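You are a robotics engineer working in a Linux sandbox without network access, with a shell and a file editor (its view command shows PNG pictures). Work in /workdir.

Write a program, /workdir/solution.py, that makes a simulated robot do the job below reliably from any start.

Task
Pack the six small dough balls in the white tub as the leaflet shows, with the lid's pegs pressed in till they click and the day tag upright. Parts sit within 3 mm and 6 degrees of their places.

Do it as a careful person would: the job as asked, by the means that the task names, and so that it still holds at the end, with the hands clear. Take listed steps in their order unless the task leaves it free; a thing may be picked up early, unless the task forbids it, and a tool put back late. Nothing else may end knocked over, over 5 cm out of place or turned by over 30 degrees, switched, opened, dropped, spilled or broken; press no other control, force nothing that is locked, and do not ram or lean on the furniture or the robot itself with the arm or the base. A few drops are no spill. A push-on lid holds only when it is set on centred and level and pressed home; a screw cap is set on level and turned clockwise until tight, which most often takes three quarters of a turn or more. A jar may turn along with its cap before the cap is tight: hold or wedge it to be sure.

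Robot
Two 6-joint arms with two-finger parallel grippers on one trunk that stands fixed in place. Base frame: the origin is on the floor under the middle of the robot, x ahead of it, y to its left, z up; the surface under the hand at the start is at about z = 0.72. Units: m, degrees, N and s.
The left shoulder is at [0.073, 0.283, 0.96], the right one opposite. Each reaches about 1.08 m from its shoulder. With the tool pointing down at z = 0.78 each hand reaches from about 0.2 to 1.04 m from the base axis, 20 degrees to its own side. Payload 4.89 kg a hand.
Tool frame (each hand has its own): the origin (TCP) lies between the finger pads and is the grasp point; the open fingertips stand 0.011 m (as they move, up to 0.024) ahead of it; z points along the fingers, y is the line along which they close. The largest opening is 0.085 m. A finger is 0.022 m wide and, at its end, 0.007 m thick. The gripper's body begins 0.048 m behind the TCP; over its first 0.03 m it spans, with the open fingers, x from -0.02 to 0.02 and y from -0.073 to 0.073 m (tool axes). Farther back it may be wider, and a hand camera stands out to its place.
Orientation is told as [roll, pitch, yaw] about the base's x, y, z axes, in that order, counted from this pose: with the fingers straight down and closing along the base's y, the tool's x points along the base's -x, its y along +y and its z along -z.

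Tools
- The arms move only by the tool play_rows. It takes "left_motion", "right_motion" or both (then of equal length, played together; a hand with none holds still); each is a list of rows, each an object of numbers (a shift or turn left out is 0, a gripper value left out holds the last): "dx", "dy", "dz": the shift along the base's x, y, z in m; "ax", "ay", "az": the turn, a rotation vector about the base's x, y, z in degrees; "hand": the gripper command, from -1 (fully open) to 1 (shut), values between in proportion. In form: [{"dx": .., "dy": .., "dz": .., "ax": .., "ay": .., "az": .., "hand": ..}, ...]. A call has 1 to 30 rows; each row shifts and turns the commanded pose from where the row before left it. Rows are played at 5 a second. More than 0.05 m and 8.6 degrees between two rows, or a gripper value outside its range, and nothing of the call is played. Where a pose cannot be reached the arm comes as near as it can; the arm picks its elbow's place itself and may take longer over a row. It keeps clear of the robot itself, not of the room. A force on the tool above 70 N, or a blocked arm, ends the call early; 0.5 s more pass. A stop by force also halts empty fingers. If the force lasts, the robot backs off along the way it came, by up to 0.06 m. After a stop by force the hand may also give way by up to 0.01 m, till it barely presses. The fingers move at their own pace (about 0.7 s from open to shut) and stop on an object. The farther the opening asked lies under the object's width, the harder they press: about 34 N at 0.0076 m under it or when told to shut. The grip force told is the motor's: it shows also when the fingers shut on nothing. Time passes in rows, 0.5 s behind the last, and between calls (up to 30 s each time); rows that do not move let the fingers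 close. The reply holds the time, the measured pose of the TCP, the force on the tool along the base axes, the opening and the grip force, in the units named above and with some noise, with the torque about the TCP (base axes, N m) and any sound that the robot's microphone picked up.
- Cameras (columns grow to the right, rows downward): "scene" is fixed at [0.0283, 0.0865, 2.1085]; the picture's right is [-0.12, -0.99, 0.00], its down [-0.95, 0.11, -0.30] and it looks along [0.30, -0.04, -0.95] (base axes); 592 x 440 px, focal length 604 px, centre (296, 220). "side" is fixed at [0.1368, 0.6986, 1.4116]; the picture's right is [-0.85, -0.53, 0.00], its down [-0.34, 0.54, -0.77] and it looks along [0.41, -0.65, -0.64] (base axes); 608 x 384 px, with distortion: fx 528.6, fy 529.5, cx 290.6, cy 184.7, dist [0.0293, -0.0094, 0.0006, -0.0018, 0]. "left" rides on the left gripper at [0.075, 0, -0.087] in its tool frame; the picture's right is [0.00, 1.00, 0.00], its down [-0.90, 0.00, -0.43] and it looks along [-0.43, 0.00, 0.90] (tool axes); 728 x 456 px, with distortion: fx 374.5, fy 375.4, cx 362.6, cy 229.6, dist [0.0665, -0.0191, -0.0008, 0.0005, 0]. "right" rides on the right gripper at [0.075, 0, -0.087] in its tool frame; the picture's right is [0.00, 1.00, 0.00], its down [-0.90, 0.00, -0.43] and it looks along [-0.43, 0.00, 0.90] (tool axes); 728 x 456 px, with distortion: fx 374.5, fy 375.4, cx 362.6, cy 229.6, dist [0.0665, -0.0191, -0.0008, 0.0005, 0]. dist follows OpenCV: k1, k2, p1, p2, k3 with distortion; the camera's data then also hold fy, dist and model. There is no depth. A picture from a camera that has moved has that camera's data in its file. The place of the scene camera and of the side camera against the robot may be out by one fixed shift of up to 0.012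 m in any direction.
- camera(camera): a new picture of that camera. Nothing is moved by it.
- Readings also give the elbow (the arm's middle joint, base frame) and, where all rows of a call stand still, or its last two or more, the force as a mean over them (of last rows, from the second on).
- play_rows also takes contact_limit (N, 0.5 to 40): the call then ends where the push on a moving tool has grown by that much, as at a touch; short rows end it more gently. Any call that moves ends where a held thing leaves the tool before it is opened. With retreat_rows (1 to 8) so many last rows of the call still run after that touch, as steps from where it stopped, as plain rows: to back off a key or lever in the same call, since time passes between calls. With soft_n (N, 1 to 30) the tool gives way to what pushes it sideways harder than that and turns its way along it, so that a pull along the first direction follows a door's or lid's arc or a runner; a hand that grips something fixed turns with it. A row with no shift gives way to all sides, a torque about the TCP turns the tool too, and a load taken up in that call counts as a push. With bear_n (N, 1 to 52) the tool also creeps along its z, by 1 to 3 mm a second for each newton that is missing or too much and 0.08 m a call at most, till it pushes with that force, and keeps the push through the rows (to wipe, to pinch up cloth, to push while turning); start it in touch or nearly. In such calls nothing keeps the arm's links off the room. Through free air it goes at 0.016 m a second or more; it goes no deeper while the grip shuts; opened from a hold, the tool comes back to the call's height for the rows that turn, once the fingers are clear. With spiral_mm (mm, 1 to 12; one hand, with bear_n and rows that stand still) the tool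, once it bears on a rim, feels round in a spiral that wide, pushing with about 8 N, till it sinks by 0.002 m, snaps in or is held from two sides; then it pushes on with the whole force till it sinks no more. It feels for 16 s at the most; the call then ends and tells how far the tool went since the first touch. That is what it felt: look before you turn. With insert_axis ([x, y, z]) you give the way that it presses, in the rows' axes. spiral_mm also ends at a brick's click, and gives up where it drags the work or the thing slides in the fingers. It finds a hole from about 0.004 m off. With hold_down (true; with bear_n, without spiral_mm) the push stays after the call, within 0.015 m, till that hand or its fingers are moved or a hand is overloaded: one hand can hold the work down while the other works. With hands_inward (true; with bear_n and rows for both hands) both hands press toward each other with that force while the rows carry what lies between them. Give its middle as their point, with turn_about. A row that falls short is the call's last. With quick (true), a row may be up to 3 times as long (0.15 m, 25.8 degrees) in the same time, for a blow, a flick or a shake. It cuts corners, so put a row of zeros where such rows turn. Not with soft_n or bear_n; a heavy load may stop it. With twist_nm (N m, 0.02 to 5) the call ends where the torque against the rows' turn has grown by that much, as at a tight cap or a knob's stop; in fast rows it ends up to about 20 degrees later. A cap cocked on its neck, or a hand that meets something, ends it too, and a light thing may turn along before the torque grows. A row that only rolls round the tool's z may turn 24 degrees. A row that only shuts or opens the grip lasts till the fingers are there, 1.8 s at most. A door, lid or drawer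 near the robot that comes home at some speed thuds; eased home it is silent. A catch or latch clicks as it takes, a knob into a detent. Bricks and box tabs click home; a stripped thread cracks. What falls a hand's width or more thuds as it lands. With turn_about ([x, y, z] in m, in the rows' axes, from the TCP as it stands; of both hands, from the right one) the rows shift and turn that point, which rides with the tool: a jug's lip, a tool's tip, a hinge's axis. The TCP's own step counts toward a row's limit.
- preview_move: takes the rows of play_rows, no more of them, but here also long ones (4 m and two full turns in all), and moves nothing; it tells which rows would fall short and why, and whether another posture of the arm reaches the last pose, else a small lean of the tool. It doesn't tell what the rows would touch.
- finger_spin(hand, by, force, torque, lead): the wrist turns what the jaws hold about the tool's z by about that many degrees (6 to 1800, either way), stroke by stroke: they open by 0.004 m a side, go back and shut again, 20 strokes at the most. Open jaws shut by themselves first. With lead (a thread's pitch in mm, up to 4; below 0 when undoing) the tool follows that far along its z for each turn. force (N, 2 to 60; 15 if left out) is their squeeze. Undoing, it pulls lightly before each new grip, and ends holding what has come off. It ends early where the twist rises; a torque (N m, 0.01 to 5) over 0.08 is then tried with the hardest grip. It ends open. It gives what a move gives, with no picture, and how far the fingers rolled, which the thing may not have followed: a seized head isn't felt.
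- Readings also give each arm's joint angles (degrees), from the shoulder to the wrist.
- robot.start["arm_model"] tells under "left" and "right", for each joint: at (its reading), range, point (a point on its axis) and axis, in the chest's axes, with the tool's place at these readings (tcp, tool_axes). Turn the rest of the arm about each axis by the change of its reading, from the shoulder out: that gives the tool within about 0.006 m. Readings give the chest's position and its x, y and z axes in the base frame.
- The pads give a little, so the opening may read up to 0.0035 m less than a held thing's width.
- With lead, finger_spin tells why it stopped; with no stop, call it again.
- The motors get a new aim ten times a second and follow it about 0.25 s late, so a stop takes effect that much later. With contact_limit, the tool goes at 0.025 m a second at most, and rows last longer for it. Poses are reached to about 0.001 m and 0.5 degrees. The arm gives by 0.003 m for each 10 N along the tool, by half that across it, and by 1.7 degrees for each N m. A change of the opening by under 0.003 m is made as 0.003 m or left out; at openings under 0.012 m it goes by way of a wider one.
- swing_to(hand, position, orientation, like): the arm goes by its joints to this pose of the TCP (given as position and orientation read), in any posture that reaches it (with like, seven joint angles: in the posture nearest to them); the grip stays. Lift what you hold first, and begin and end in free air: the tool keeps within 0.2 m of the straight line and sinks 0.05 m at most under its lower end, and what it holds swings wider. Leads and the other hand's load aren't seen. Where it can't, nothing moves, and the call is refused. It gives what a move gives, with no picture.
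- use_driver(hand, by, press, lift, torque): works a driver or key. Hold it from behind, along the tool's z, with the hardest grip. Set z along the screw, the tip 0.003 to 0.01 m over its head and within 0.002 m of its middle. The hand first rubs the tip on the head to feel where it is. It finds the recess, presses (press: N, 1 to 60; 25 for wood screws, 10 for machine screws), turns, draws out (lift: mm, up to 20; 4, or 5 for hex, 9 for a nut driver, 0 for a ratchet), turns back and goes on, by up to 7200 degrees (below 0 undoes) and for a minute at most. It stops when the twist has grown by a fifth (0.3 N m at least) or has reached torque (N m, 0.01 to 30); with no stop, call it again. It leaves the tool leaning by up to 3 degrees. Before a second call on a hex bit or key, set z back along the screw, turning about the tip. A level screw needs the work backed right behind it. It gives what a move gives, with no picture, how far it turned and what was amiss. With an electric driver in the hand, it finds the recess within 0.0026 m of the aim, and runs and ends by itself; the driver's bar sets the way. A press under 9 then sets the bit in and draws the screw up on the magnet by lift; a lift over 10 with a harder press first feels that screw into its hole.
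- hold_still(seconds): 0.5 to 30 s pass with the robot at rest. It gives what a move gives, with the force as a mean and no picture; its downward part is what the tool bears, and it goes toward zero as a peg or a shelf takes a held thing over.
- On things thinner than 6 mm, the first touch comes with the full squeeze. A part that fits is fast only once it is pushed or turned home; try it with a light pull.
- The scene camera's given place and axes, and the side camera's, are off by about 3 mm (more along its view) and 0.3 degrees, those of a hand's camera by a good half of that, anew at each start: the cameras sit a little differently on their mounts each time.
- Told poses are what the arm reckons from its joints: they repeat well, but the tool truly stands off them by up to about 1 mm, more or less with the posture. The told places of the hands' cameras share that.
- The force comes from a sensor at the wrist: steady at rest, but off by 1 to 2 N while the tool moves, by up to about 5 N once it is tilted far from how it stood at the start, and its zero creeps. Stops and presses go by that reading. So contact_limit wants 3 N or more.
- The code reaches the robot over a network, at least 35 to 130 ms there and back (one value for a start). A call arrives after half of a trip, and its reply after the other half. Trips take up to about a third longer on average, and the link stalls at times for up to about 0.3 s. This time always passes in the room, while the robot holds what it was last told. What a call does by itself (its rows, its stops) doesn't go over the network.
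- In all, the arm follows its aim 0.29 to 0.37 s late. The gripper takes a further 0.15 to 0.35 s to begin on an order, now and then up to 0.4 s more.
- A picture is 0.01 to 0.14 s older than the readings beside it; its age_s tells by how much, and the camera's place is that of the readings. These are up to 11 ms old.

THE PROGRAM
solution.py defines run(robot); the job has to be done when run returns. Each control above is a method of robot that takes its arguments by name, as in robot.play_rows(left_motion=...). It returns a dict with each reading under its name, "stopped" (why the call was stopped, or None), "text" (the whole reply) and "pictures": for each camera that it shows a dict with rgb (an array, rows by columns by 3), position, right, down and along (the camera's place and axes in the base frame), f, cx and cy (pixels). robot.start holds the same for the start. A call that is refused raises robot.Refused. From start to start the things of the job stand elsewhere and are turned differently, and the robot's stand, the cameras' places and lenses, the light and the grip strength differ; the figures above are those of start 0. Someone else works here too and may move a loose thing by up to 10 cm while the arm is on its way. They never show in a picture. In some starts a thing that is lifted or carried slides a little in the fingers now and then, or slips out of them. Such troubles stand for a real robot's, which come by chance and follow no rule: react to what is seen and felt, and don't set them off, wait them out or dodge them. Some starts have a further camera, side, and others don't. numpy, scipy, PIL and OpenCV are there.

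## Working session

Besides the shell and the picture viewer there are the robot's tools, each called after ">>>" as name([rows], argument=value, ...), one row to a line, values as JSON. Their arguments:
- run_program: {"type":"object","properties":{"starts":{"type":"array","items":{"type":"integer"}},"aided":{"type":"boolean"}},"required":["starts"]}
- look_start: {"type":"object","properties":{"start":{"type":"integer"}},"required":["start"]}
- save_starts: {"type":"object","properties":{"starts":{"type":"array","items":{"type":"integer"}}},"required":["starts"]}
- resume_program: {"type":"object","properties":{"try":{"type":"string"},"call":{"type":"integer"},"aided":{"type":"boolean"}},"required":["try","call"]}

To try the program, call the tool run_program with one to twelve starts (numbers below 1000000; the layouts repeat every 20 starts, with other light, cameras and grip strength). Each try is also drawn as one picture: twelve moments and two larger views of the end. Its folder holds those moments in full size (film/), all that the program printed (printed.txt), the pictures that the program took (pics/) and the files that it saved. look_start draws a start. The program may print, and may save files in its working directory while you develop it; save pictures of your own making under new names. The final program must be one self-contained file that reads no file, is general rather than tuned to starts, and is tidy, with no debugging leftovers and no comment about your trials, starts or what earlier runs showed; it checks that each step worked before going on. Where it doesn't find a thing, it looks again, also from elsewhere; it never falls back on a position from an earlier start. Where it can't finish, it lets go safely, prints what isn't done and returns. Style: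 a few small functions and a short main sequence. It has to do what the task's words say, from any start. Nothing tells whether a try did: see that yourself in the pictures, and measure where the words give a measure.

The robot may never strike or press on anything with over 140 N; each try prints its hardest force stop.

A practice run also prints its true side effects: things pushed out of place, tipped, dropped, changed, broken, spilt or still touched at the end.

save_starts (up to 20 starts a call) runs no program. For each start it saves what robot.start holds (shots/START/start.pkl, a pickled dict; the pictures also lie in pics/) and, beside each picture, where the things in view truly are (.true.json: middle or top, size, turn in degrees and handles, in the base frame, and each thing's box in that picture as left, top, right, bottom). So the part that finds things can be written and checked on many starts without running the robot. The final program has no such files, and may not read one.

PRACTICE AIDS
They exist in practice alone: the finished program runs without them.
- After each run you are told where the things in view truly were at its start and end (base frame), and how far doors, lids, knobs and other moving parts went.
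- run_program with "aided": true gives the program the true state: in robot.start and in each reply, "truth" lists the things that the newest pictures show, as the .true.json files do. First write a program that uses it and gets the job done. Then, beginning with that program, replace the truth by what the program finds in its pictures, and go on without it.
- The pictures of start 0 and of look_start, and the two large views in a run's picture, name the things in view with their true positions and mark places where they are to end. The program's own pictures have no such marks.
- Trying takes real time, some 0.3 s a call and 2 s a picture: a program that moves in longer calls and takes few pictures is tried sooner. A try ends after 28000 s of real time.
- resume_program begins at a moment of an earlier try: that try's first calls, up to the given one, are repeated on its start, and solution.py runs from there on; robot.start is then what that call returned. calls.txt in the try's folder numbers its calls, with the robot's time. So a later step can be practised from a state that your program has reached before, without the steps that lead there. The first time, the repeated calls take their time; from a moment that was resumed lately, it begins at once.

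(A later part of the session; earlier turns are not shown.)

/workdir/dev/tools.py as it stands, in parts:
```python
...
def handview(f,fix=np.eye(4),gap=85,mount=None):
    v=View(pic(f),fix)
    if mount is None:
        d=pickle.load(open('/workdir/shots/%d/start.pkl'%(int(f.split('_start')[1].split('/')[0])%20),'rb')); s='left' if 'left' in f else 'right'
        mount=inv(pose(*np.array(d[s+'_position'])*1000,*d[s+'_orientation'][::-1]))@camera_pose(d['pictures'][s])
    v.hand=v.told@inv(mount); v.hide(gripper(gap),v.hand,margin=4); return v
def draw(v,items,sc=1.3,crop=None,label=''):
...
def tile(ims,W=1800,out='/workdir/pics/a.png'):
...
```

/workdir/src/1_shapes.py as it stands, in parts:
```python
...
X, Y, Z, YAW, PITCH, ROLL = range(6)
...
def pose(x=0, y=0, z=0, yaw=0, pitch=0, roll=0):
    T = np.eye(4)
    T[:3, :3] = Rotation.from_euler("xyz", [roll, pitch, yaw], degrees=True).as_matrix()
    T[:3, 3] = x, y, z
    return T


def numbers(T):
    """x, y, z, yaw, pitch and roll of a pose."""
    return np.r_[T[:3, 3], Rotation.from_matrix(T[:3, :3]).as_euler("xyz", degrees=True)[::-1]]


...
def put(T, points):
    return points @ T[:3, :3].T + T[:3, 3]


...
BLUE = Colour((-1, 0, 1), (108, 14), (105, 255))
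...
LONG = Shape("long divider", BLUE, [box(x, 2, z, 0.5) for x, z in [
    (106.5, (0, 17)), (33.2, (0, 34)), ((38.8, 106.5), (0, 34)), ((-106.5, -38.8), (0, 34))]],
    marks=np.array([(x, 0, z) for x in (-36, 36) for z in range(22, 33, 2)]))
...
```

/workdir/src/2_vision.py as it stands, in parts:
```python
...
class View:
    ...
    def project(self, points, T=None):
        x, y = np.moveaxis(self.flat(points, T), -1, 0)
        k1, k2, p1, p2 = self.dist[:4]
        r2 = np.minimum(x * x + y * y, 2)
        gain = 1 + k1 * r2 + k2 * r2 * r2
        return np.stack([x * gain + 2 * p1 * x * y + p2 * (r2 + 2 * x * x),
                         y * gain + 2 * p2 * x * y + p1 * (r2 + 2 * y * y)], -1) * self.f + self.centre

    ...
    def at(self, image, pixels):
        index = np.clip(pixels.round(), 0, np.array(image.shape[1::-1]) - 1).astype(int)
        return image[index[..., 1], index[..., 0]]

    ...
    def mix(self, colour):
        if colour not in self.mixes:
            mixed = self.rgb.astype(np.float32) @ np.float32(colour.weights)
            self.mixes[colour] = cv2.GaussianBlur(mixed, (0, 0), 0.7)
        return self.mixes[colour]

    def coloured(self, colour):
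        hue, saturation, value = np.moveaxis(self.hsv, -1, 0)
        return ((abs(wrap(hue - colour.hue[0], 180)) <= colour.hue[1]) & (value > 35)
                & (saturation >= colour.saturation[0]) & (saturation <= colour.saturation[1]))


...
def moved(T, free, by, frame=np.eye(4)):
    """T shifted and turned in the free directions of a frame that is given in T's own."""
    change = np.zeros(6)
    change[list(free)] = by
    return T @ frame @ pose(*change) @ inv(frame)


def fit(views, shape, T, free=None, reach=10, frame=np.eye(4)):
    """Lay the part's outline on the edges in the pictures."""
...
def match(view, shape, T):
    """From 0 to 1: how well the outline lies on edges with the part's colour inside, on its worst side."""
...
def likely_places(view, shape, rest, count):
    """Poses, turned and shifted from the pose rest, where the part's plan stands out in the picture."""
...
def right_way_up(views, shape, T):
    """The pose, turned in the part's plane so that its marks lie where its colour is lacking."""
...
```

View /workdir/runs/009_start2/film.png

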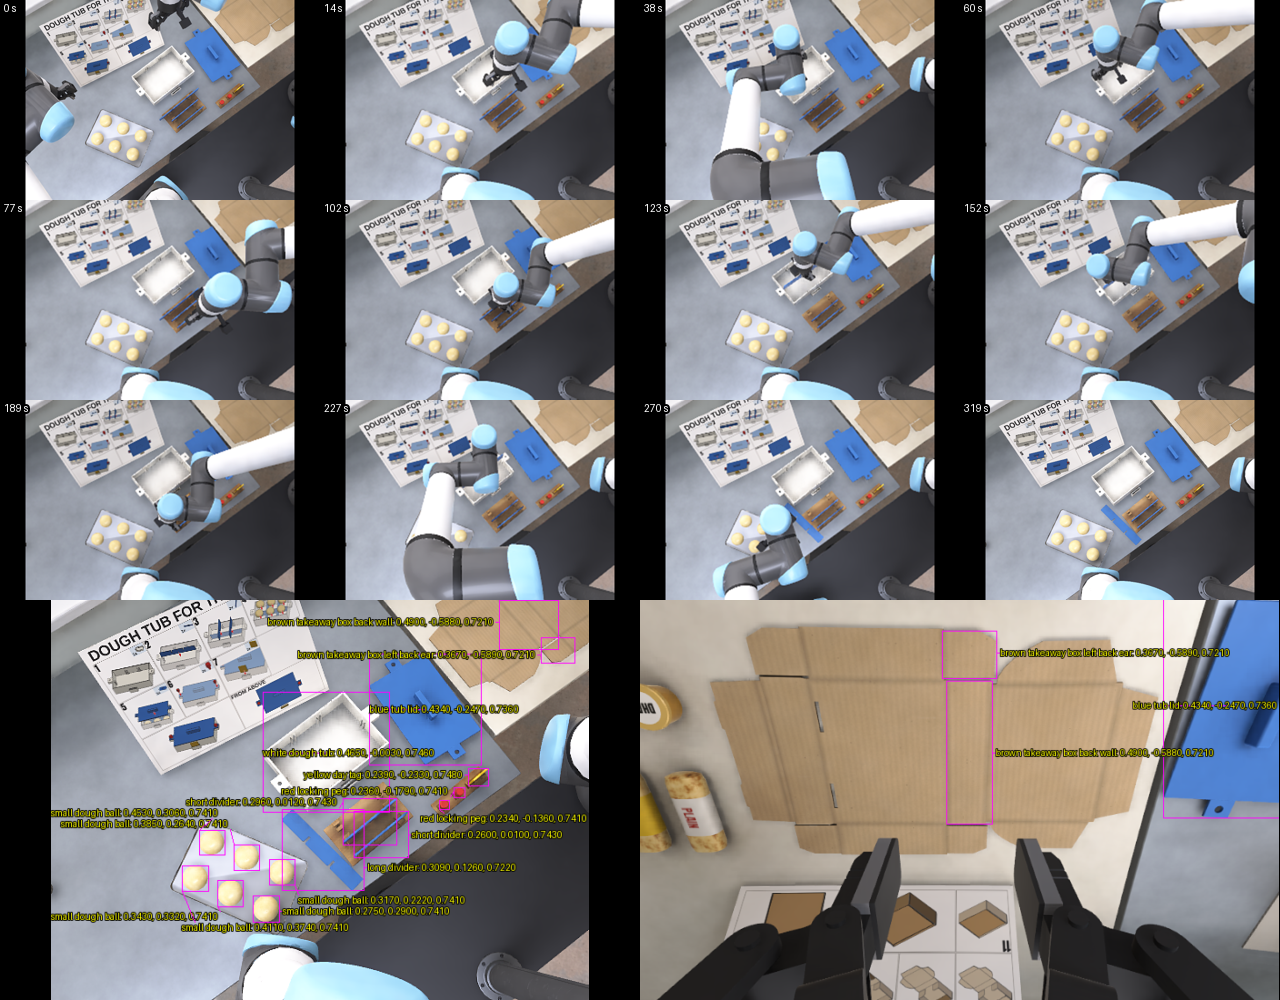

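```bash
cd /workdir && ls . dev runs/009_start2 runs/007_start1 | head -80; cat dev/tools.py; cat dev/mont.py; sed -n 1,60p runs/007_start1/printed.txt | cut -c1-200
```

```text
.:
build.sh
dev
pics
runs
shots
show.py
show2.py
solution.py
src
start0

dev:
base.py
c1.pkl
c1.py
c2.py
c3.py
geo.py
mont.py
t1.py
t2.py
t3.py
t4.py
t5.py
t6.py
t7.py
tools.py
v0.py

runs/007_start1:
calls.txt
film
film.png
pics
printed.txt
solution.py

runs/009_start2:
calls.txt
film
film.png
log.txt
pics
printed.txt
solution.py
import glob,json,pickle,sys,os
for f in sorted(glob.glob('/workdir/src/[12]_*.py')): exec(open(f).read())
np.set_printoptions(suppress=True,precision=2,linewidth=200)
def pic(f):
    p=json.load(open(f[:-4]+'.json')); p['rgb']=cv2.imread(f)[:,:,::-1]; return p
def handview(f,fix=np.eye(4),gap=85,mount=None):
    v=View(pic(f),fix)
    if mount is None:
        d=pickle.load(open('/workdir/shots/%d/start.pkl'%(int(f.split('_start')[1].split('/')[0])%20),'rb')); s='left' if 'left' in f else 'right'
        mount=inv(pose(*np.array(d[s+'_position'])*1000,*d[s+'_orientation'][::-1]))@camera_pose(d['pictures'][s])
    v.hand=v.told@inv(mount); v.hide(gripper(gap),v.hand,margin=4); return v
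def draw(v,items,sc=1.3,crop=None,label=''):
    im=cv2.resize(v.rgb[:,:,::-1],None,fx=sc,fy=sc,interpolation=cv2.INTER_CUBIC)
    cs,_=cv2.findContours(cv2.resize(v.blind,None,fx=sc,fy=sc),cv2.RETR_LIST,cv2.CHAIN_APPROX_SIMPLE); cv2.drawContours(im,cs,-1,(255,0,255),1)
    allp=[]
    for sh,T in items:
        P,n,shown=outline(v,sh,T); uv=(v.project(put(T,P[shown]))+.5)*sc; allp.append(uv)
        for u in uv: cv2.circle(im,tuple(u.astype(int)),1,(0,0,255) if sh.colour is not RED else (255,255,0),-1)
        e=edges(v,sh,T,2.5); ins=v.at(v.coloured(sh.colour),e.pixels-np.c_[[1.5,3,5]][:,None]*e.ways).any(0)
        for u,i in zip((e.pixels+.5)*sc,ins): cv2.circle(im,tuple(u.astype(int)),1,(0,255,0) if i else (0,255,255),-1)
    if crop:
        c=np.vstack(allp); c=(c.min(0)+c.max(0))/2 if len(c) else np.array(im.shape[1::-1])/2
        x,y=np.clip(c-np.array(crop)/2,0,np.maximum(np.array(im.shape[1::-1])-crop,0)).astype(int); im=im[y:y+crop[1],x:x+crop[0]]
    if v.rgb.shape[1]==728: im=im[::-1,::-1]
    im=np.ascontiguousarray(im); cv2.putText(im,label,(4,14),0,.5,(0,255,255),1); return im
def tile(ims,W=1800,out='/workdir/pics/a.png'):
    rows=[[]]
    for i in ims:
        if sum(j.shape[1] for j in rows[-1])+i.shape[1]>W: rows.append([])
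        rows[-1].append(i)
    o=[]
    for r in rows:
        h=max(i.shape[0] for i in r); R=np.hstack([np.pad(i,((0,h-i.shape[0]),(0,0),(0,0))) for i in r]); o.append(np.pad(R,((0,3),(0,W-R.shape[1]),(0,0))))
    cv2.imwrite(out,np.vstack(o))
import sys,cv2,numpy as np
out=sys.argv[1]; cols=int(sys.argv[2]); sc=float(sys.argv[3]); fs=sys.argv[4:]
ims=[]
for f in fs:
    im=cv2.imread(f)
    if im.shape[1]==728: im=im[::-1,::-1]
    im=cv2.resize(np.ascontiguousarray(im),None,fx=sc,fy=sc,interpolation=cv2.INTER_CUBIC if sc>1 else cv2.INTER_AREA)
    cv2.putText(im,f.split('/')[-1],(5,18),0,0.55,(0,255,255),1); ims.append(im)
h=max(i.shape[0] for i in ims); w=max(i.shape[1] for i in ims)
W=np.zeros((h*((len(ims)+cols-1)//cols),w*cols,3),np.uint8)
for k,i in enumerate(ims): W[k//cols*h:k//cols*h+i.shape[0],k%cols*w:k%cols*w+i.shape[1]]=i
cv2.imwrite(out,W)
  candidates tub [(0.9, [681.0, -69.0, -96.0]), (0.26, [678.0, -91.0, -96.0]), (0.24, [683.0, -47.0, -96.0]), (0.18, [595.0, -481.0, 0.0]), (0.16, [685.0, -27.0, -96.0]), (0.14, [912.0, -480.0, 0.0]),
  candidates tub [(0.83, [678.0, -76.0, -97.0]), (0.25, [675.0, -99.0, -97.0]), (0.23, [680.0, -54.0, -97.0]), (0.18, [709.0, -114.0, -7.0]), (0.14, [672.0, -125.0, -97.0]), (0.13, [684.0, -20.0, -97.
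  inspect tub [678.1 -76.1 719.3 -96.7   0.1  -0.1] [0.92, 0.97] | true-seen [ -1.2  -0.8 -11.8] yaw 1 tilt 0
calibrated left [-0.21  1.15  3.26  0.14  0.07 -0.01] [676.76 -77.64 720.   -96.53   0.     0.  ]
calibrated right [-0.78 -0.92 -1.43 -0.25 -0.02 -0.04] [677.   -77.3  720.   -96.47   0.     0.  ]
STEP long divider 60.5
  candidates long divider [(0.27, [493.0, -126.0, -81.0]), (0.26, [507.0, -12.0, -81.0]), (0.25, [526.0, -110.0, -79.0]), (0.21, [488.0, -98.0, -81.0]), (0.2, [521.0, -87.0, -83.0]), (0.2, [515.0, -61
  candidates long divider [(0.75, [512.0, -93.0, -81.0]), (0.22, [508.0, -69.0, -81.0]), (0.21, [515.0, -113.0, -81.0]), (0.1, [480.0, -68.0, -81.0]), (0.08, [486.0, -107.0, -81.0]), (0.08, [491.0, -1
  inspect long divider [515.6 -92.3 725.2 -81.3  -0.1   6.1] [0.27, 0.62] | true-seen [-1.8 -0.4  0.9] yaw 0 tilt 0
  last look [-0.    3.99  0.    0.01  0.    0.  ] 0.59 | true-seen [ 0.3 -0.1  0. ] yaw 0 tilt 0
    lowered [511.4 -93.5 764.7  98.8   0.2   0. ] [-0.3 -0.6  0.3] [0.2 0.1 0.1]
  gripped 4.0 31.3
  in hand before lift gap 4.0 true offset in hand [0.1 0.3 0. ] tilt 0
  in hand over the tub gap 4.0 true offset in hand [-0.4 -0.3  0.3] tilt 0
  tub [-0.41  0.05  0.01] 0.36
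  seen in hand [-0.8 -0.   0.7  0.  -0.3 -0. ] [-0.1 -0.6  0.7] [0.26, 0.58]
    lowered [677.3 -78.1 762.7  83.5   0.3   0. ] [ 0.3 -0.7  1. ] [-0.7 -0.4  3.4]
  inspect long divider [682.4 -77.2 714.6 -96.5   0.1   6.2] [0.2, 0.24] | true-seen [-3.6 -1.   9.5] yaw 1 tilt 0
  SITS [-0.3  5.3 -9.4 -0.   0.1  6.2] 0.22
STEP short divider 116.5
  candidates short divider [(0.48, [449.0, -97.0, -81.0]), (0.41, [451.0, -113.0, -81.0]), (0.31, [684.0, -41.0, -96.0]), (0.3, [681.0, -72.0, -96.0]), (0.28, [678.0, -97.0, -96.0]), (0.22, [483.0, -9
  candidates short divider [(0.73, [476.0, -99.0, -81.0]), (0.31, [441.0, -104.0, -81.0]), (0.18, [473.0, -79.0, -81.0]), (0.17, [480.0, -124.0, -81.0]), (0.16, [437.0, -83.0, -81.0]), (0.1, [445.0, -
  inspect short divider [479.8 -98.1 726.6 -81.3  -0.    6.2] [0.42, 0.42] | true-seen [-2.  -0.6 -0.5] yaw 0 tilt 0
  last look [-0.    3.21  0.   -0.01  0.    0.  ] 0.35 | true-seen [-0.6 -0.4  0. ] yaw 0 tilt 0
    lowered [ 479.2 -118.9  763.3   98.5    0.     0. ] [-0.4 -0.5 -1.1] [ 0.  -0.2  0. ]
  gripped 4.0 31.4
  in hand before lift gap 4.0 true offset in hand [-0.3  0.2 -0. ] tilt 0
  in hand over the tub gap 4.0 true offset in hand [ 0.1 -0.2 -1.5] tilt 4
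  tub [ 0.3   0.02 -0.06] 0.91
  seen in hand [ 1.6 -0.   1.3 -0.   3.2  0. ] [-0.5  0.1  0.3] [0.0, 0.39]
    ! right stopped in row 15 (right hand): the force on the tool changed by as much as was asked; the commanded pose now lies on the row's line, as far along as the tool got [] [ 652.1 -110.3  776.5 
    lowered [ 652.1 -110.3  776.5   -6.6   -0.4   -0.1] [-0.6  0.3 16.2] [-0.4  0.  -0.6]
  in hand over the tub gap 4.0 true offset in hand [-0.4  0.1 -1.6] tilt 0
  tub [ 0.24 -0.57 -0.14] 0.92
  seen in hand [-0.3  0.   0.4  0.  -0.6  0. ] [ 0.1 -0.   0.6] [0.0, 0.4]
    lowered [ 650.8 -110.5  761.1   -6.6   -3.     0.2] [0.3 0.1 2.2] [-0.7 -0.9  3.6]
  inspect short divider [ 672.7 -109.   724.4   -6.7    0.2    6.6] [0.21, 0.6] | true-seen [-0.5 -2.  -0.3] yaw -0 tilt 0
  SITS [-0.1  4.1  0.4  0.   0.2  6.6] 0.4
STEP short divider 190.8
  candidates short divider [(0.75, [669.0, -112.0, -7.0]), (0.66, [441.0, -104.0, -81.0]), (0.4, [679.0, -43.0, -97.0]), (0.19, [437.0, -82.0, -81.0]), (0.15, [445.0, -130.0, -81.0]), (0.14, [593.0, -
  inspect short divider [ 443.8 -103.6  726.3  -81.3    0.1    5.6] [0.37, 0.72] | true-seen [-2.2 -0.2 -0.3] yaw 0 tilt 0
  last look [-0.    3.    0.   -0.01  0.    0.  ] 0.38 | true-seen [-0.9  0.   0. ] yaw 0 tilt 0
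    lowered [ 443.4 -124.5  765.1   98.5    0.2    0. ] [-0.5 -0.7  0.7] [0.3 0.  0.1]
  gripped 4.0 31.2
  in hand before lift gap 4.0 true offset in hand [0.2 0.3 0.1] tilt 0
  in hand over the tub gap 4.0 true offset in hand [ 0.2 -0.5  0.1] tilt 5
  tub [ 0.04 -0.16  0.01] 0.9
  seen in hand [ 2.3 -0.   2.2 -0.   4.1 -0. ] [-0.5  0.1  0.8] [0.0, 0.2]
    lowered [659.6 -38.3 763.9  -6.5  -0.5   0.1] [-0.4  0.9  1.8] [-2.8  0.   6.1]
  inspect short divider [680.4 -37.4 724.7  -6.7   0.    6.6] [0.21, 0.77] | true-seen [-0.2 -1.6 -0.6] yaw -0 tilt 0
  SITS [-0.6  4.2  0.7 -0.   0.   6.6] 0.49
STEP dough ball 242.1
  candidates dough ball [(0.9, [651.0, 152.0, 0.0]), (0.85, [665.0, 230.0, 0.0]), (0.85, [587.0, 245.0, 0.0]), (0.84, [495.0, 182.0, 0.0]), (0.83, [510.0, 259.0, 0.0]), (0.64, [573.0, 167.0, 0.0]), (0
  candidates dough ball [(0.83, [662.0, 225.0, 0.0]), (0.82, [647.0, 146.0, 0.0]), (0.82, [584.0, 240.0, 0.0]), (0.78, [569.0, 161.0, 0.0])]
  inspect dough ball [662.2 224.7 722.1 -96.6   0.    0. ] [0.38, 0.92] | true-seen [-1.2  0.3  1.9] yaw -0 tilt 0
  last look [-0.04 -0.28  0.   -0.    0.    0.  ] 0.88 | true-seen [-1.1  0.5  0. ] yaw -0 tilt 0
    lowered [662.  224.3 756.8  38.3   0.1  -0.2] [-0.1 -0.2 -0.7] [0.3 0.1 0.3]
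  gripped 45.199999999999996 23.9
  in hand before lift gap 45.2 true offset in hand [0.3 0.6 0. ] tilt 0
    ! left stopped in row 1 (left hand): the held thing left the tool; the commanded pose is now the measured one [] [662.  225.2 761.8  38.3   0.2  -0.2] [ 0.   0.2 -0.9] 46.5
```

```bash
cd /workdir && sed -n 45,85p runs/009_start2/calls.txt | cut -c1-160; ls runs/009_start2/pics | grep png | tr '\n' ' '
```

```text
45 79.2 s play_rows
46 79.3 s camera
47 81.2 s play_rows
48 81.3 s camera
49 88.4 s preview_move
50 90.1 s play_rows
51 90.2 s camera
52 91.7 s play_rows
53 91.8 s camera
54 92.0 s preview_move
55 95.7 s play_rows
56 95.8 s camera
57 97.5 s play_rows
58 99.8 s play_rows
59 102.1 s play_rows
60 103.6 s play_rows
61 105.1 s play_rows
62 106.6 s play_rows
63 108.5 s play_rows
64 108.5 s preview_move
65 112.4 s play_rows
66 112.5 s camera
67 116.4 s play_rows
68 116.5 s camera
69 116.7 s camera
70 118.1 s play_rows
71 119.3 s play_rows
72 122.5 s play_rows
73 123.8 s play_rows
74 123.8 s preview_move
75 127.7 s play_rows
76 127.8 s camera
77 131.7 s play_rows
78 131.8 s camera
79 131.9 s camera
80 133.5 s play_rows
81 134.7 s play_rows
82 137.3 s play_rows
83 138.6 s play_rows
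84 138.6 s preview_move
85 142.5 s play_rows
000_left.png 000_right.png 000_scene.png 000_side.png 006_scene.png 010_right.png 012_right.png 014_right.png 021_left.png 023_left.png 026_left.png 028_left.png 030_left.png 037_right.png 039_right.png 042_right.png 044_right.png 046_right.png 050_scene.png 054_right.png 056_right.png 058_right.png 062_right.png 064_right.png 068_right.png 080_left.png 083_right.png 084_right.png 092_left.png 095_right.png 096_right.png 104_left.png 106_right.png 107_right.png 120_right.png 122_right.png 124_right.png 128_right.png 130_right.png 133_right.png 146_left.png 147_right.png 161_right.png 163_left.png 164_left.png 173_left.png 175_left.png 177_left.png 181_left.png 183_left.png 185_left.png 189_left.png 191_left.png 194_left.png 206_left.png 208_left.png 210_left.png 214_left.png 216_left.png 
```

```bash
cd /workdir && P=runs/009_start2/pics; python dev/mont.py pics/m.png 3 0.85 $P/{062_right,064_right,068_right,080_left,083_right,084_right,092_left,095_right,146_left,147_right,161_right,164_left}.png; ls runs/009_start9/pics | grep png | head -60 | tr '\n' ' '
```

```text
000_left.png 000_right.png 000_scene.png 000_side.png 006_scene.png 009_right.png 012_right.png 014_right.png 021_left.png 023_left.png 026_left.png 028_left.png 031_left.png 037_right.png 040_right.png 042_right.png 045_right.png 047_right.png 051_scene.png 054_right.png 057_right.png 059_right.png 063_right.png 065_right.png 069_right.png 081_left.png 084_right.png 085_right.png 093_left.png 095_right.png 096_right.png 107_right.png 109_right.png 113_right.png 115_right.png 117_right.png 121_right.png 123_right.png 127_scene.png 130_right.png 132_right.png 134_right.png 138_right.png 140_right.png 142_right.png 146_right.png 148_right.png 151_right.png 153_right.png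 156_right.png 159_right.png 162_right.png 164_right.png 168_right.png 170_right.png 172_right.png 176_right.png 178_right.png 181_right.png 183_right.png 
```

View /workdir/pics/m.png

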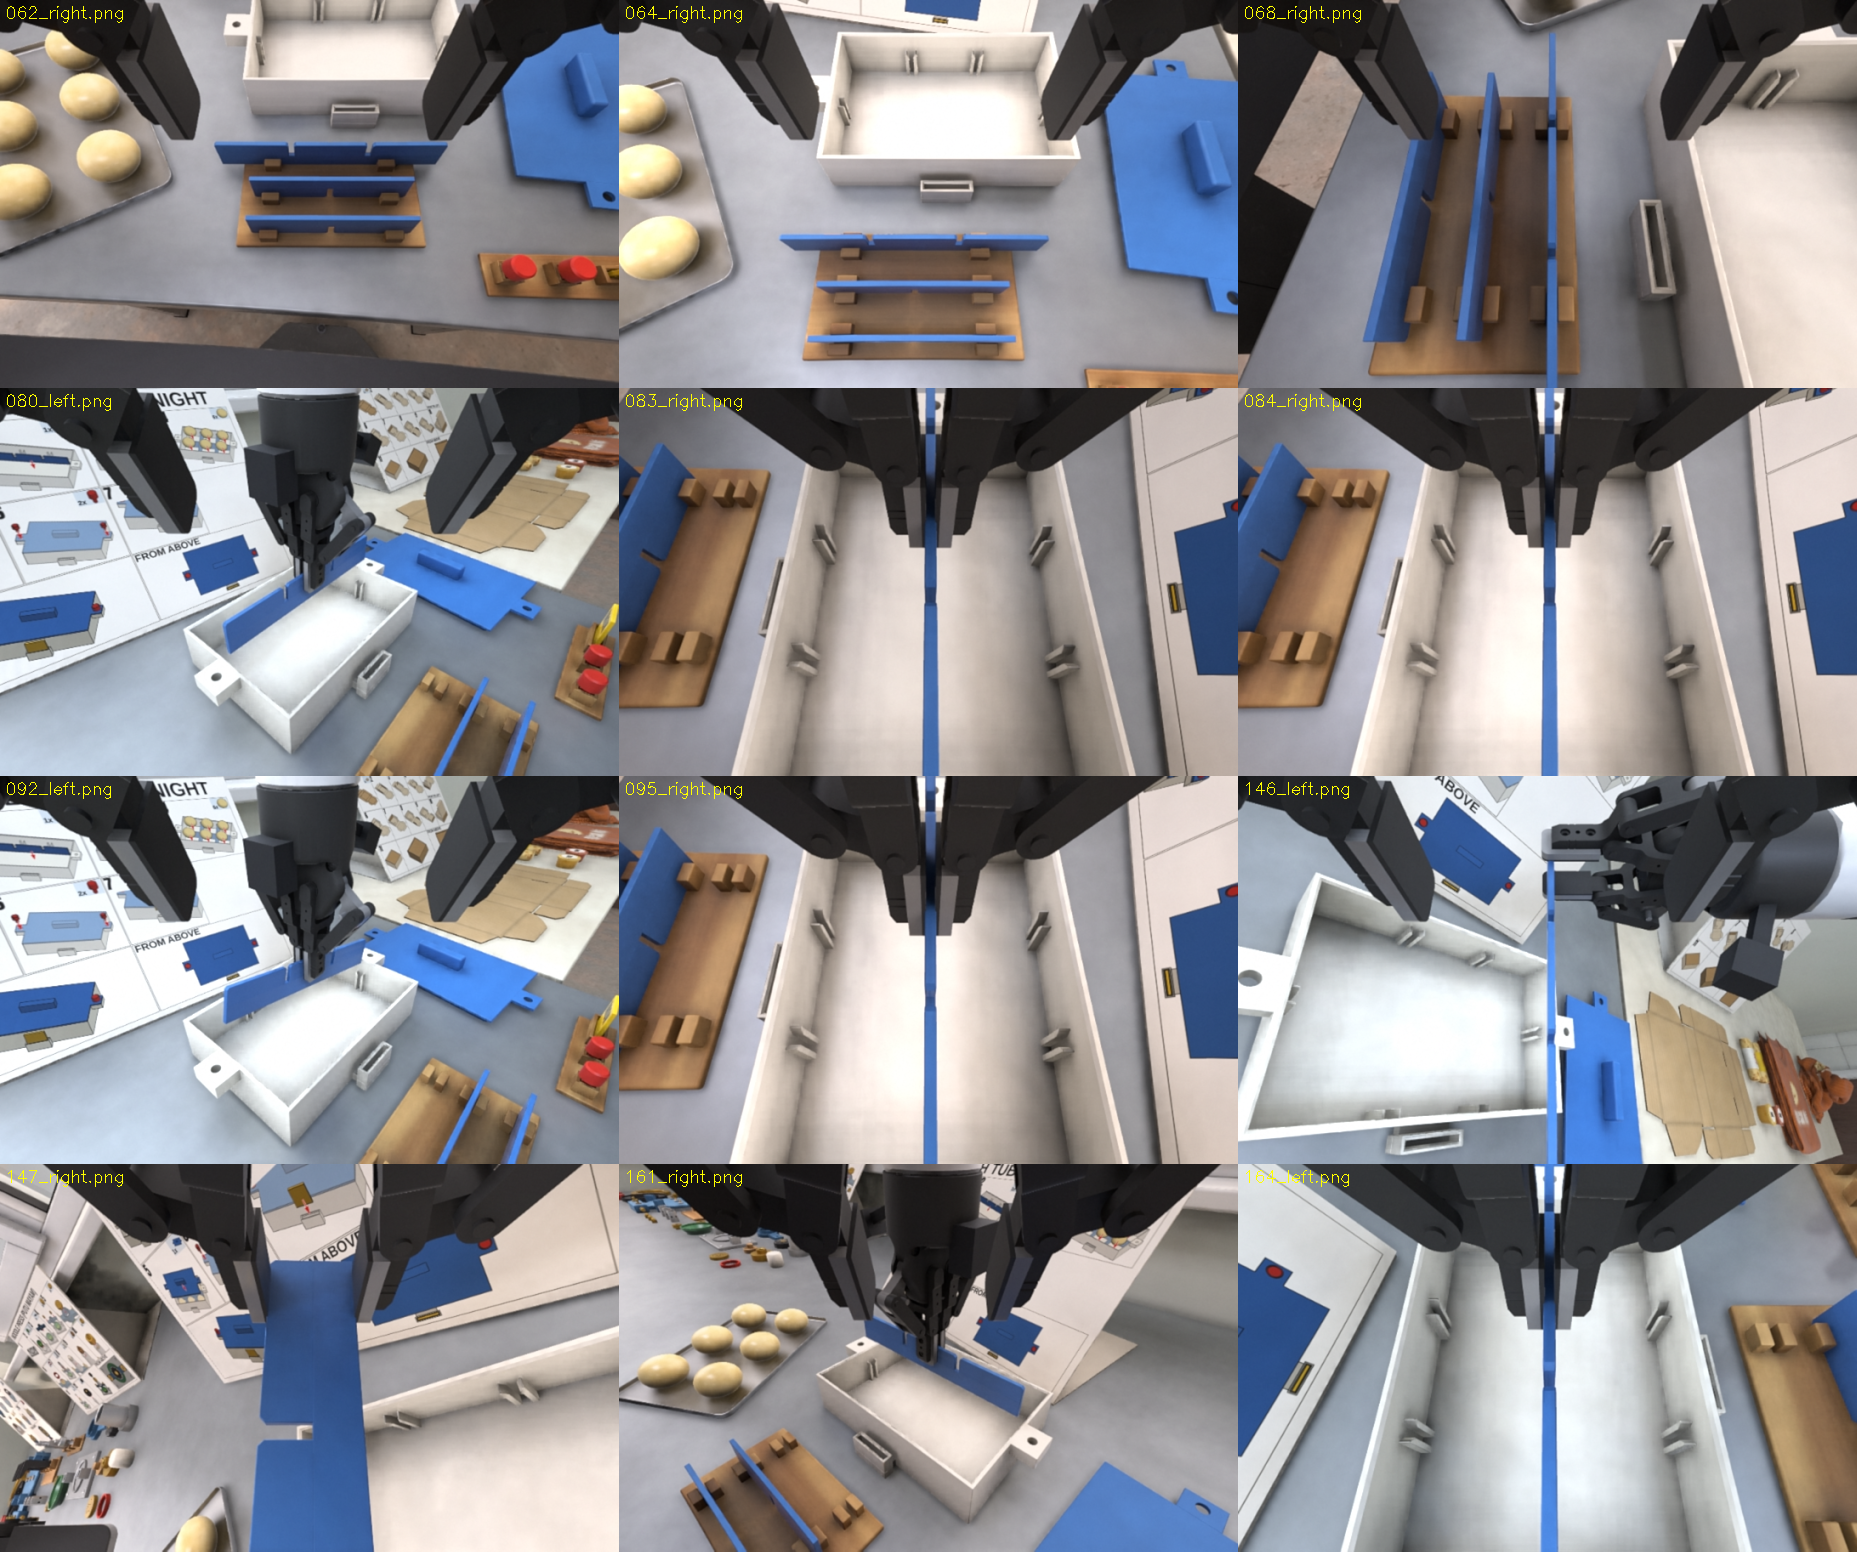

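```bash
cd /workdir && P=runs/009_start9/pics; python dev/mont.py pics/m.png 3 0.85 $P/{054_right,057_right,059_right,063_right,065_right,069_right,107_right,109_right,113_right,115_right,117_right,085_right}.png
```

```text
(no output)
```

View /workdir/pics/m.png

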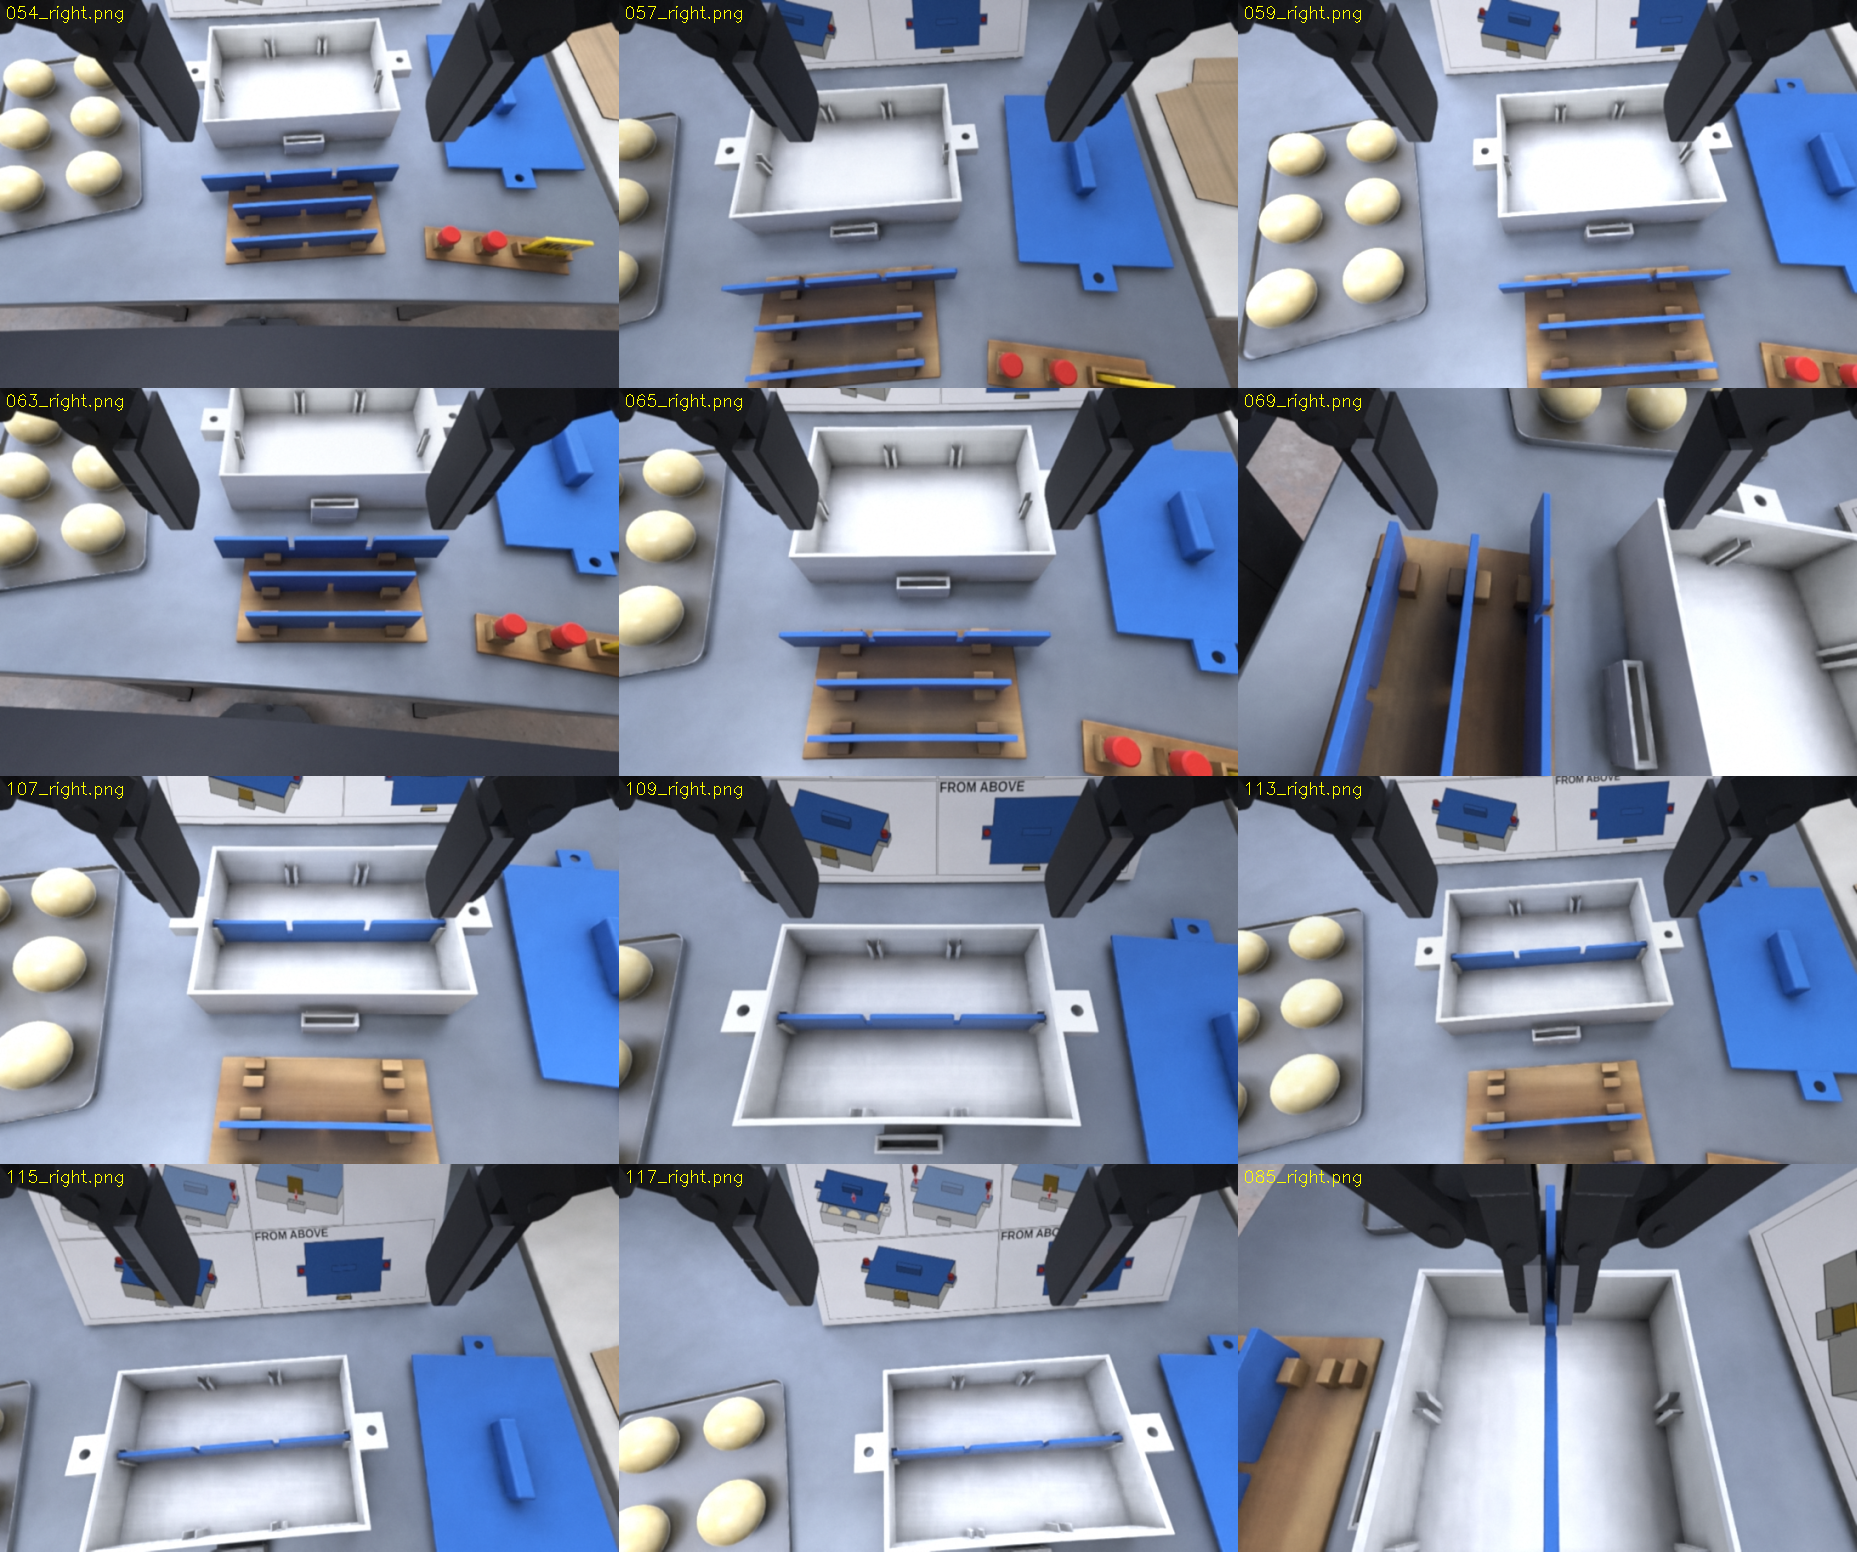

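```bash
cd /workdir/dev && cat > t8.py <<'E'
from tools import *
P='/workdir/runs/009_start9/pics/'
fix=pose(0.3,-0.51,2.3,0,0.18,0.08)
vs=[handview(P+f'{n}_right.png',fix) for n in ('054','057','059')]
seeds=[T for v in vs[-2:] for T in likely_places(v,LONG,pose(z=726),3)]
for T in seeds:
    F=fit(vs,LONG,T,reach=16); print(numbers(T).round(1),numbers(F).round(1),[round(match(v,LONG,F),2) for v in vs])
T=pose(317,-134,726,-86)
print([round(match(v,LONG,fit(vs,LONG,T,reach=4)),2) for v in vs])
ims=[draw(v,[(LONG,T)],2.5,(900,300)) for v in vs]
vs=[handview(P+f'{n}_right.png',fix) for n in ('107','109')]
T=pose(454.6,-129.7,724,-85.6)
for r in (16,10,6,4,2.5): print(r,numbers(fit(vs,LONG,T,(X,Y,Z),r)).round(1))
ims+=[draw(v,[(LONG,T)],2.5,(900,300)) for v in vs]
for v in vs+[handview(P+'054_right.png')]:
    m=np.clip(v.mix(BLUE)*1.2+60,0,255).astype(np.uint8); r=v.rgb.astype(np.float32); q=np.clip((r[...,2]-r[...,0])/(r[...,2]+r[...,0]+20)*300+80,0,255).astype(np.uint8)
    ims.append(cv2.cvtColor(np.hstack([m[::-1,::-1][100:400,150:600],q[::-1,::-1][100:400,150:600]]),cv2.COLOR_GRAY2BGR))
tile(ims)
E
python t8.py; cat ../shots/9/pics/000_scene.true.json | head -c 700
```

```text
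[ 320.  -134.   726.   -87.1    0.     0. ] [ 321.5 -134.8  726.   -86.     0.     0. ] [0.07, 0.07, 0.12]
[ 318.  -112.   726.   -87.1    0.     0. ] [ 320.5 -119.5  726.   -86.1    0.     0. ] [0.02, 0.04, 0.1]
[ 320.  -156.   726.   -87.1    0.     0. ] [ 323.2 -160.3  726.   -86.     0.     0. ] [0.02, 0.04, 0.11]
[ 318.  -126.   726.   -87.1    0.     0. ] [ 321.5 -134.7  726.   -86.     0.     0. ] [0.07, 0.09, 0.12]
[ 320.  -148.   726.   -87.1    0.     0. ] [ 322.5 -149.8  726.   -86.     0.     0. ] [0.02, 0.04, 0.11]
[ 322.  -174.   726.   -87.1    0.     0. ] [ 324.5 -178.4  726.   -86.     0.     0. ] [0.03, 0.04, 0.09]
[0.56, 0.46, 0.57]
16 [ 454.5 -129.9  723.7  -85.6    0.     0. ]
10 [ 454.5 -129.9  723.7  -85.6    0.     0. ]
6 [ 454.5 -129.9  723.6  -85.6    0.     0. ]
4 [ 454.5 -129.8  723.6  -85.6    0.     0. ]
2.5 [ 454.5 -129.7  723.7  -85.6    0.     0. ]
{"time_s": 0.0, "things": [{"name": "white dough tub", "centre": [0.446, -0.13, 0.746], "size": [0.272, 0.17, 0.052], "yaw": -86.0, "tilt": 0, "foot_top_z": [0.72, 0.772], "box": [213, 133, 325, 247]}, {"name": "long divider", "centre": [0.317, -0.134, 0.743], "size": [0.213, 0.004, 0.034], "yaw": -86.0, "tilt": 0, "foot_top_z": [0.726, 0.76], "box": [283, 192, 344, 265]}, {"name": "short divider", "centre": [0.281, -0.136, 0.743], "size": [0.143, 0.004, 0.034], "yaw": -86.0, "tilt": 0, "foot_top_z": [0.726, 0.76], "box": [305, 213, 346, 263]}, {"name": "short divider", "centre": [0.245, -0.139, 0.743], "size": [0.143, 0.004, 0.034], "yaw": -86.0, "tilt": 0, "foot_top_z": [0.726, 0.76], "box
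```

View /workdir/pics/a.png

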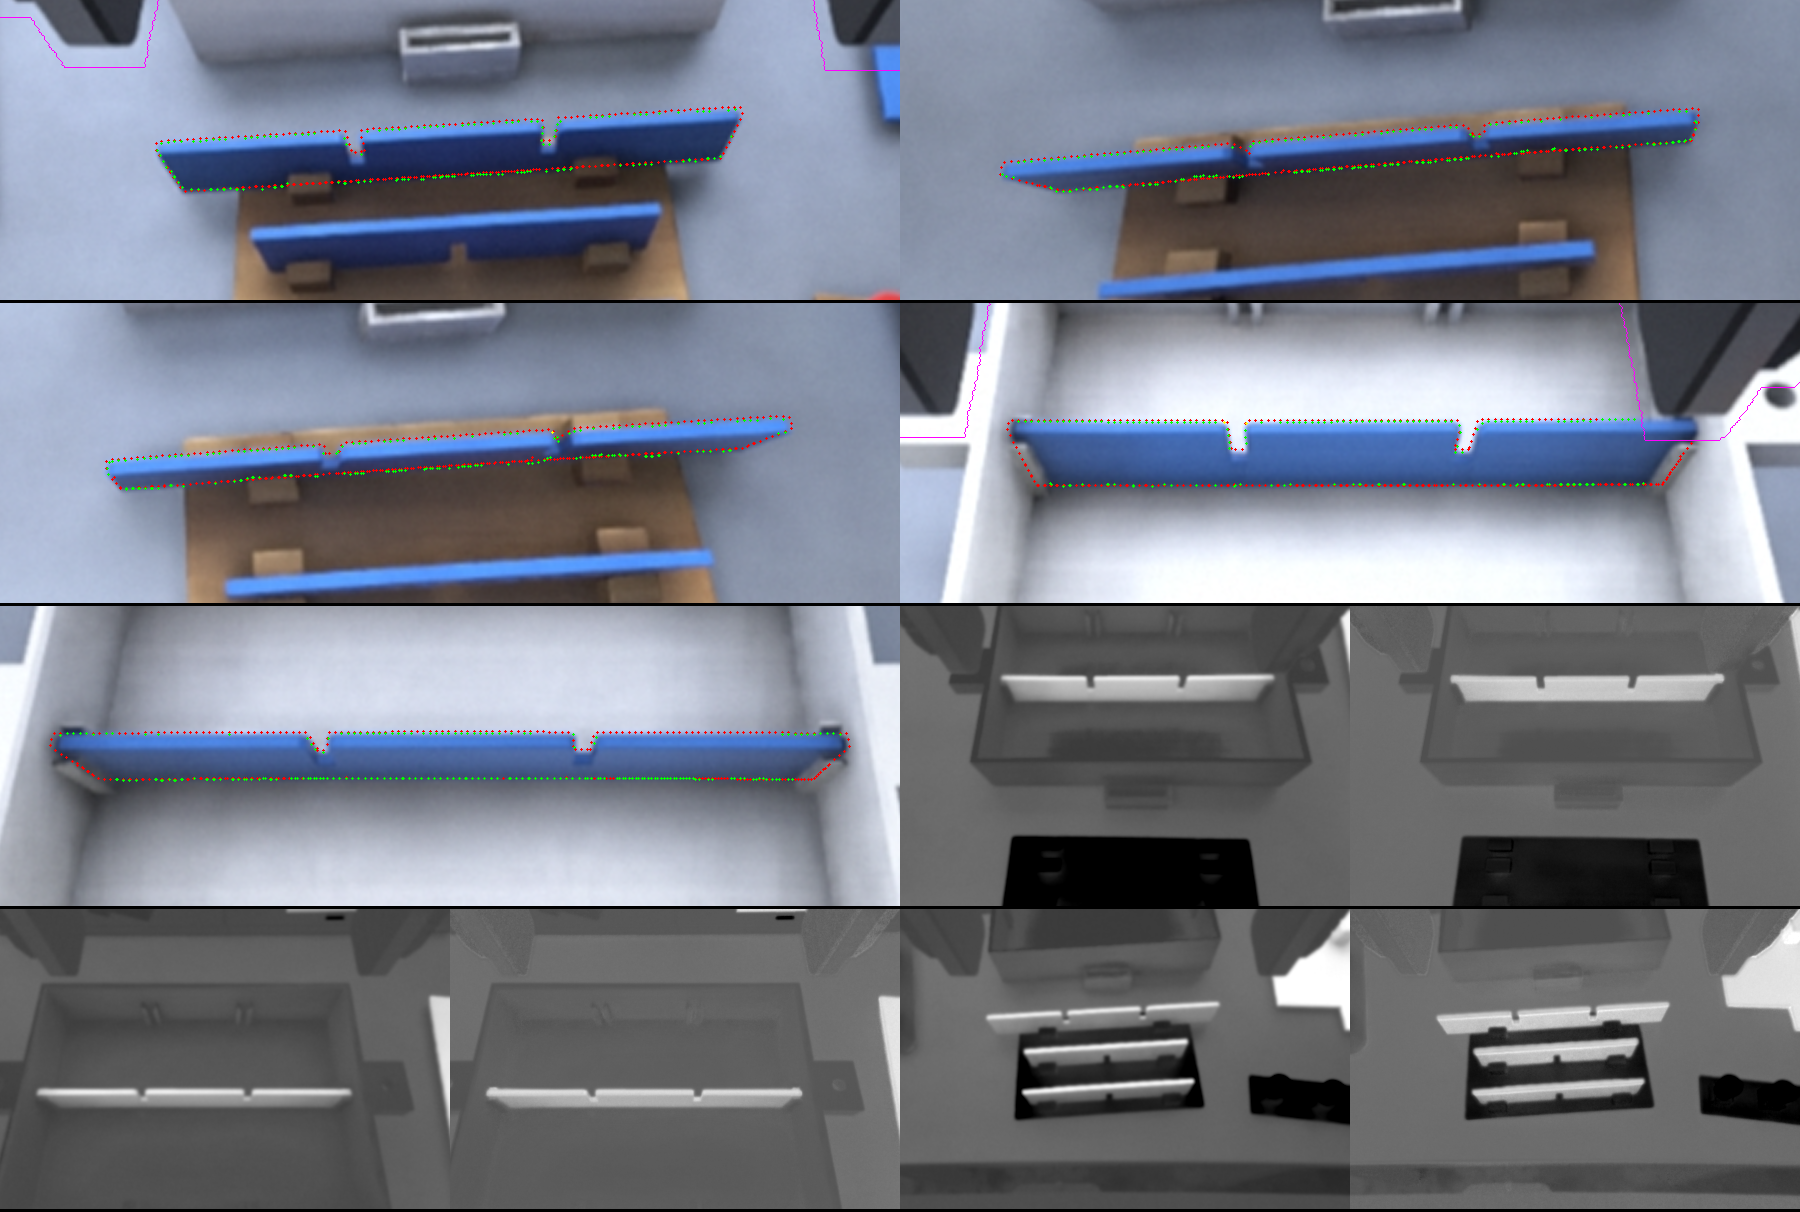

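```bash
cd /workdir/dev && cat > t8.py <<'E'
from tools import *
P='/workdir/runs/009_start9/pics/'
fix=pose(0.3,-0.51,2.3,0,0.18,0.08)
vs=[handview(P+f'{n}_right.png',fix) for n in ('107','109')]
T=pose(454.6,-129.7,724,-85.6)
T=fit(vs,LONG,T,(X,Y,Z),16); print(numbers(T))
for P_ in (T,moved(T,[PITCH],[180],pose(0,0,17))): print([v.at(v.coloured(LONG.colour), v.project(put(P_, LONG.marks))).sum() for v in vs])
T=right_way_up(vs,LONG,T); print(numbers(T))
for r in (6,4,2.5): print(r,numbers(fit(vs,LONG,T,range(6),r,pose(0,0,17))).round(1))
for dx,dy in [(1,0),(0,1),(1,1),(-1,1),(2,2)]:
  T=pose(454.6+dx,-129.7+dy,724,-85.6); print(numbers(fit(vs,LONG,T,(X,Y,Z),16)))
E
python t8.py
```

```text
[ 454.5  -129.91  723.69  -85.6     0.      0.  ]
[np.int64(0), np.int64(1)]
[np.int64(12), np.int64(12)]
[ 454.5  -129.91  723.69  -85.6     0.      0.  ]
6 [ 454.5 -129.9  724.2  -85.6   -0.1    0.9]
4 [ 454.5 -130.   724.2  -85.6   -0.2    0.9]
2.5 [ 454.5 -129.9  724.2  -85.6   -0.2    0.9]
[ 473.14 -125.3   691.89  -85.6     0.      0.  ]
[ 461.94 -129.85  711.81  -85.6     0.      0.  ]
[ 454.49 -130.    723.75  -85.6     0.      0.  ]
[ 454.5  -129.91  723.71  -85.6     0.      0.  ]
[ 473.05 -125.62  692.27  -85.6     0.      0.  ]
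```

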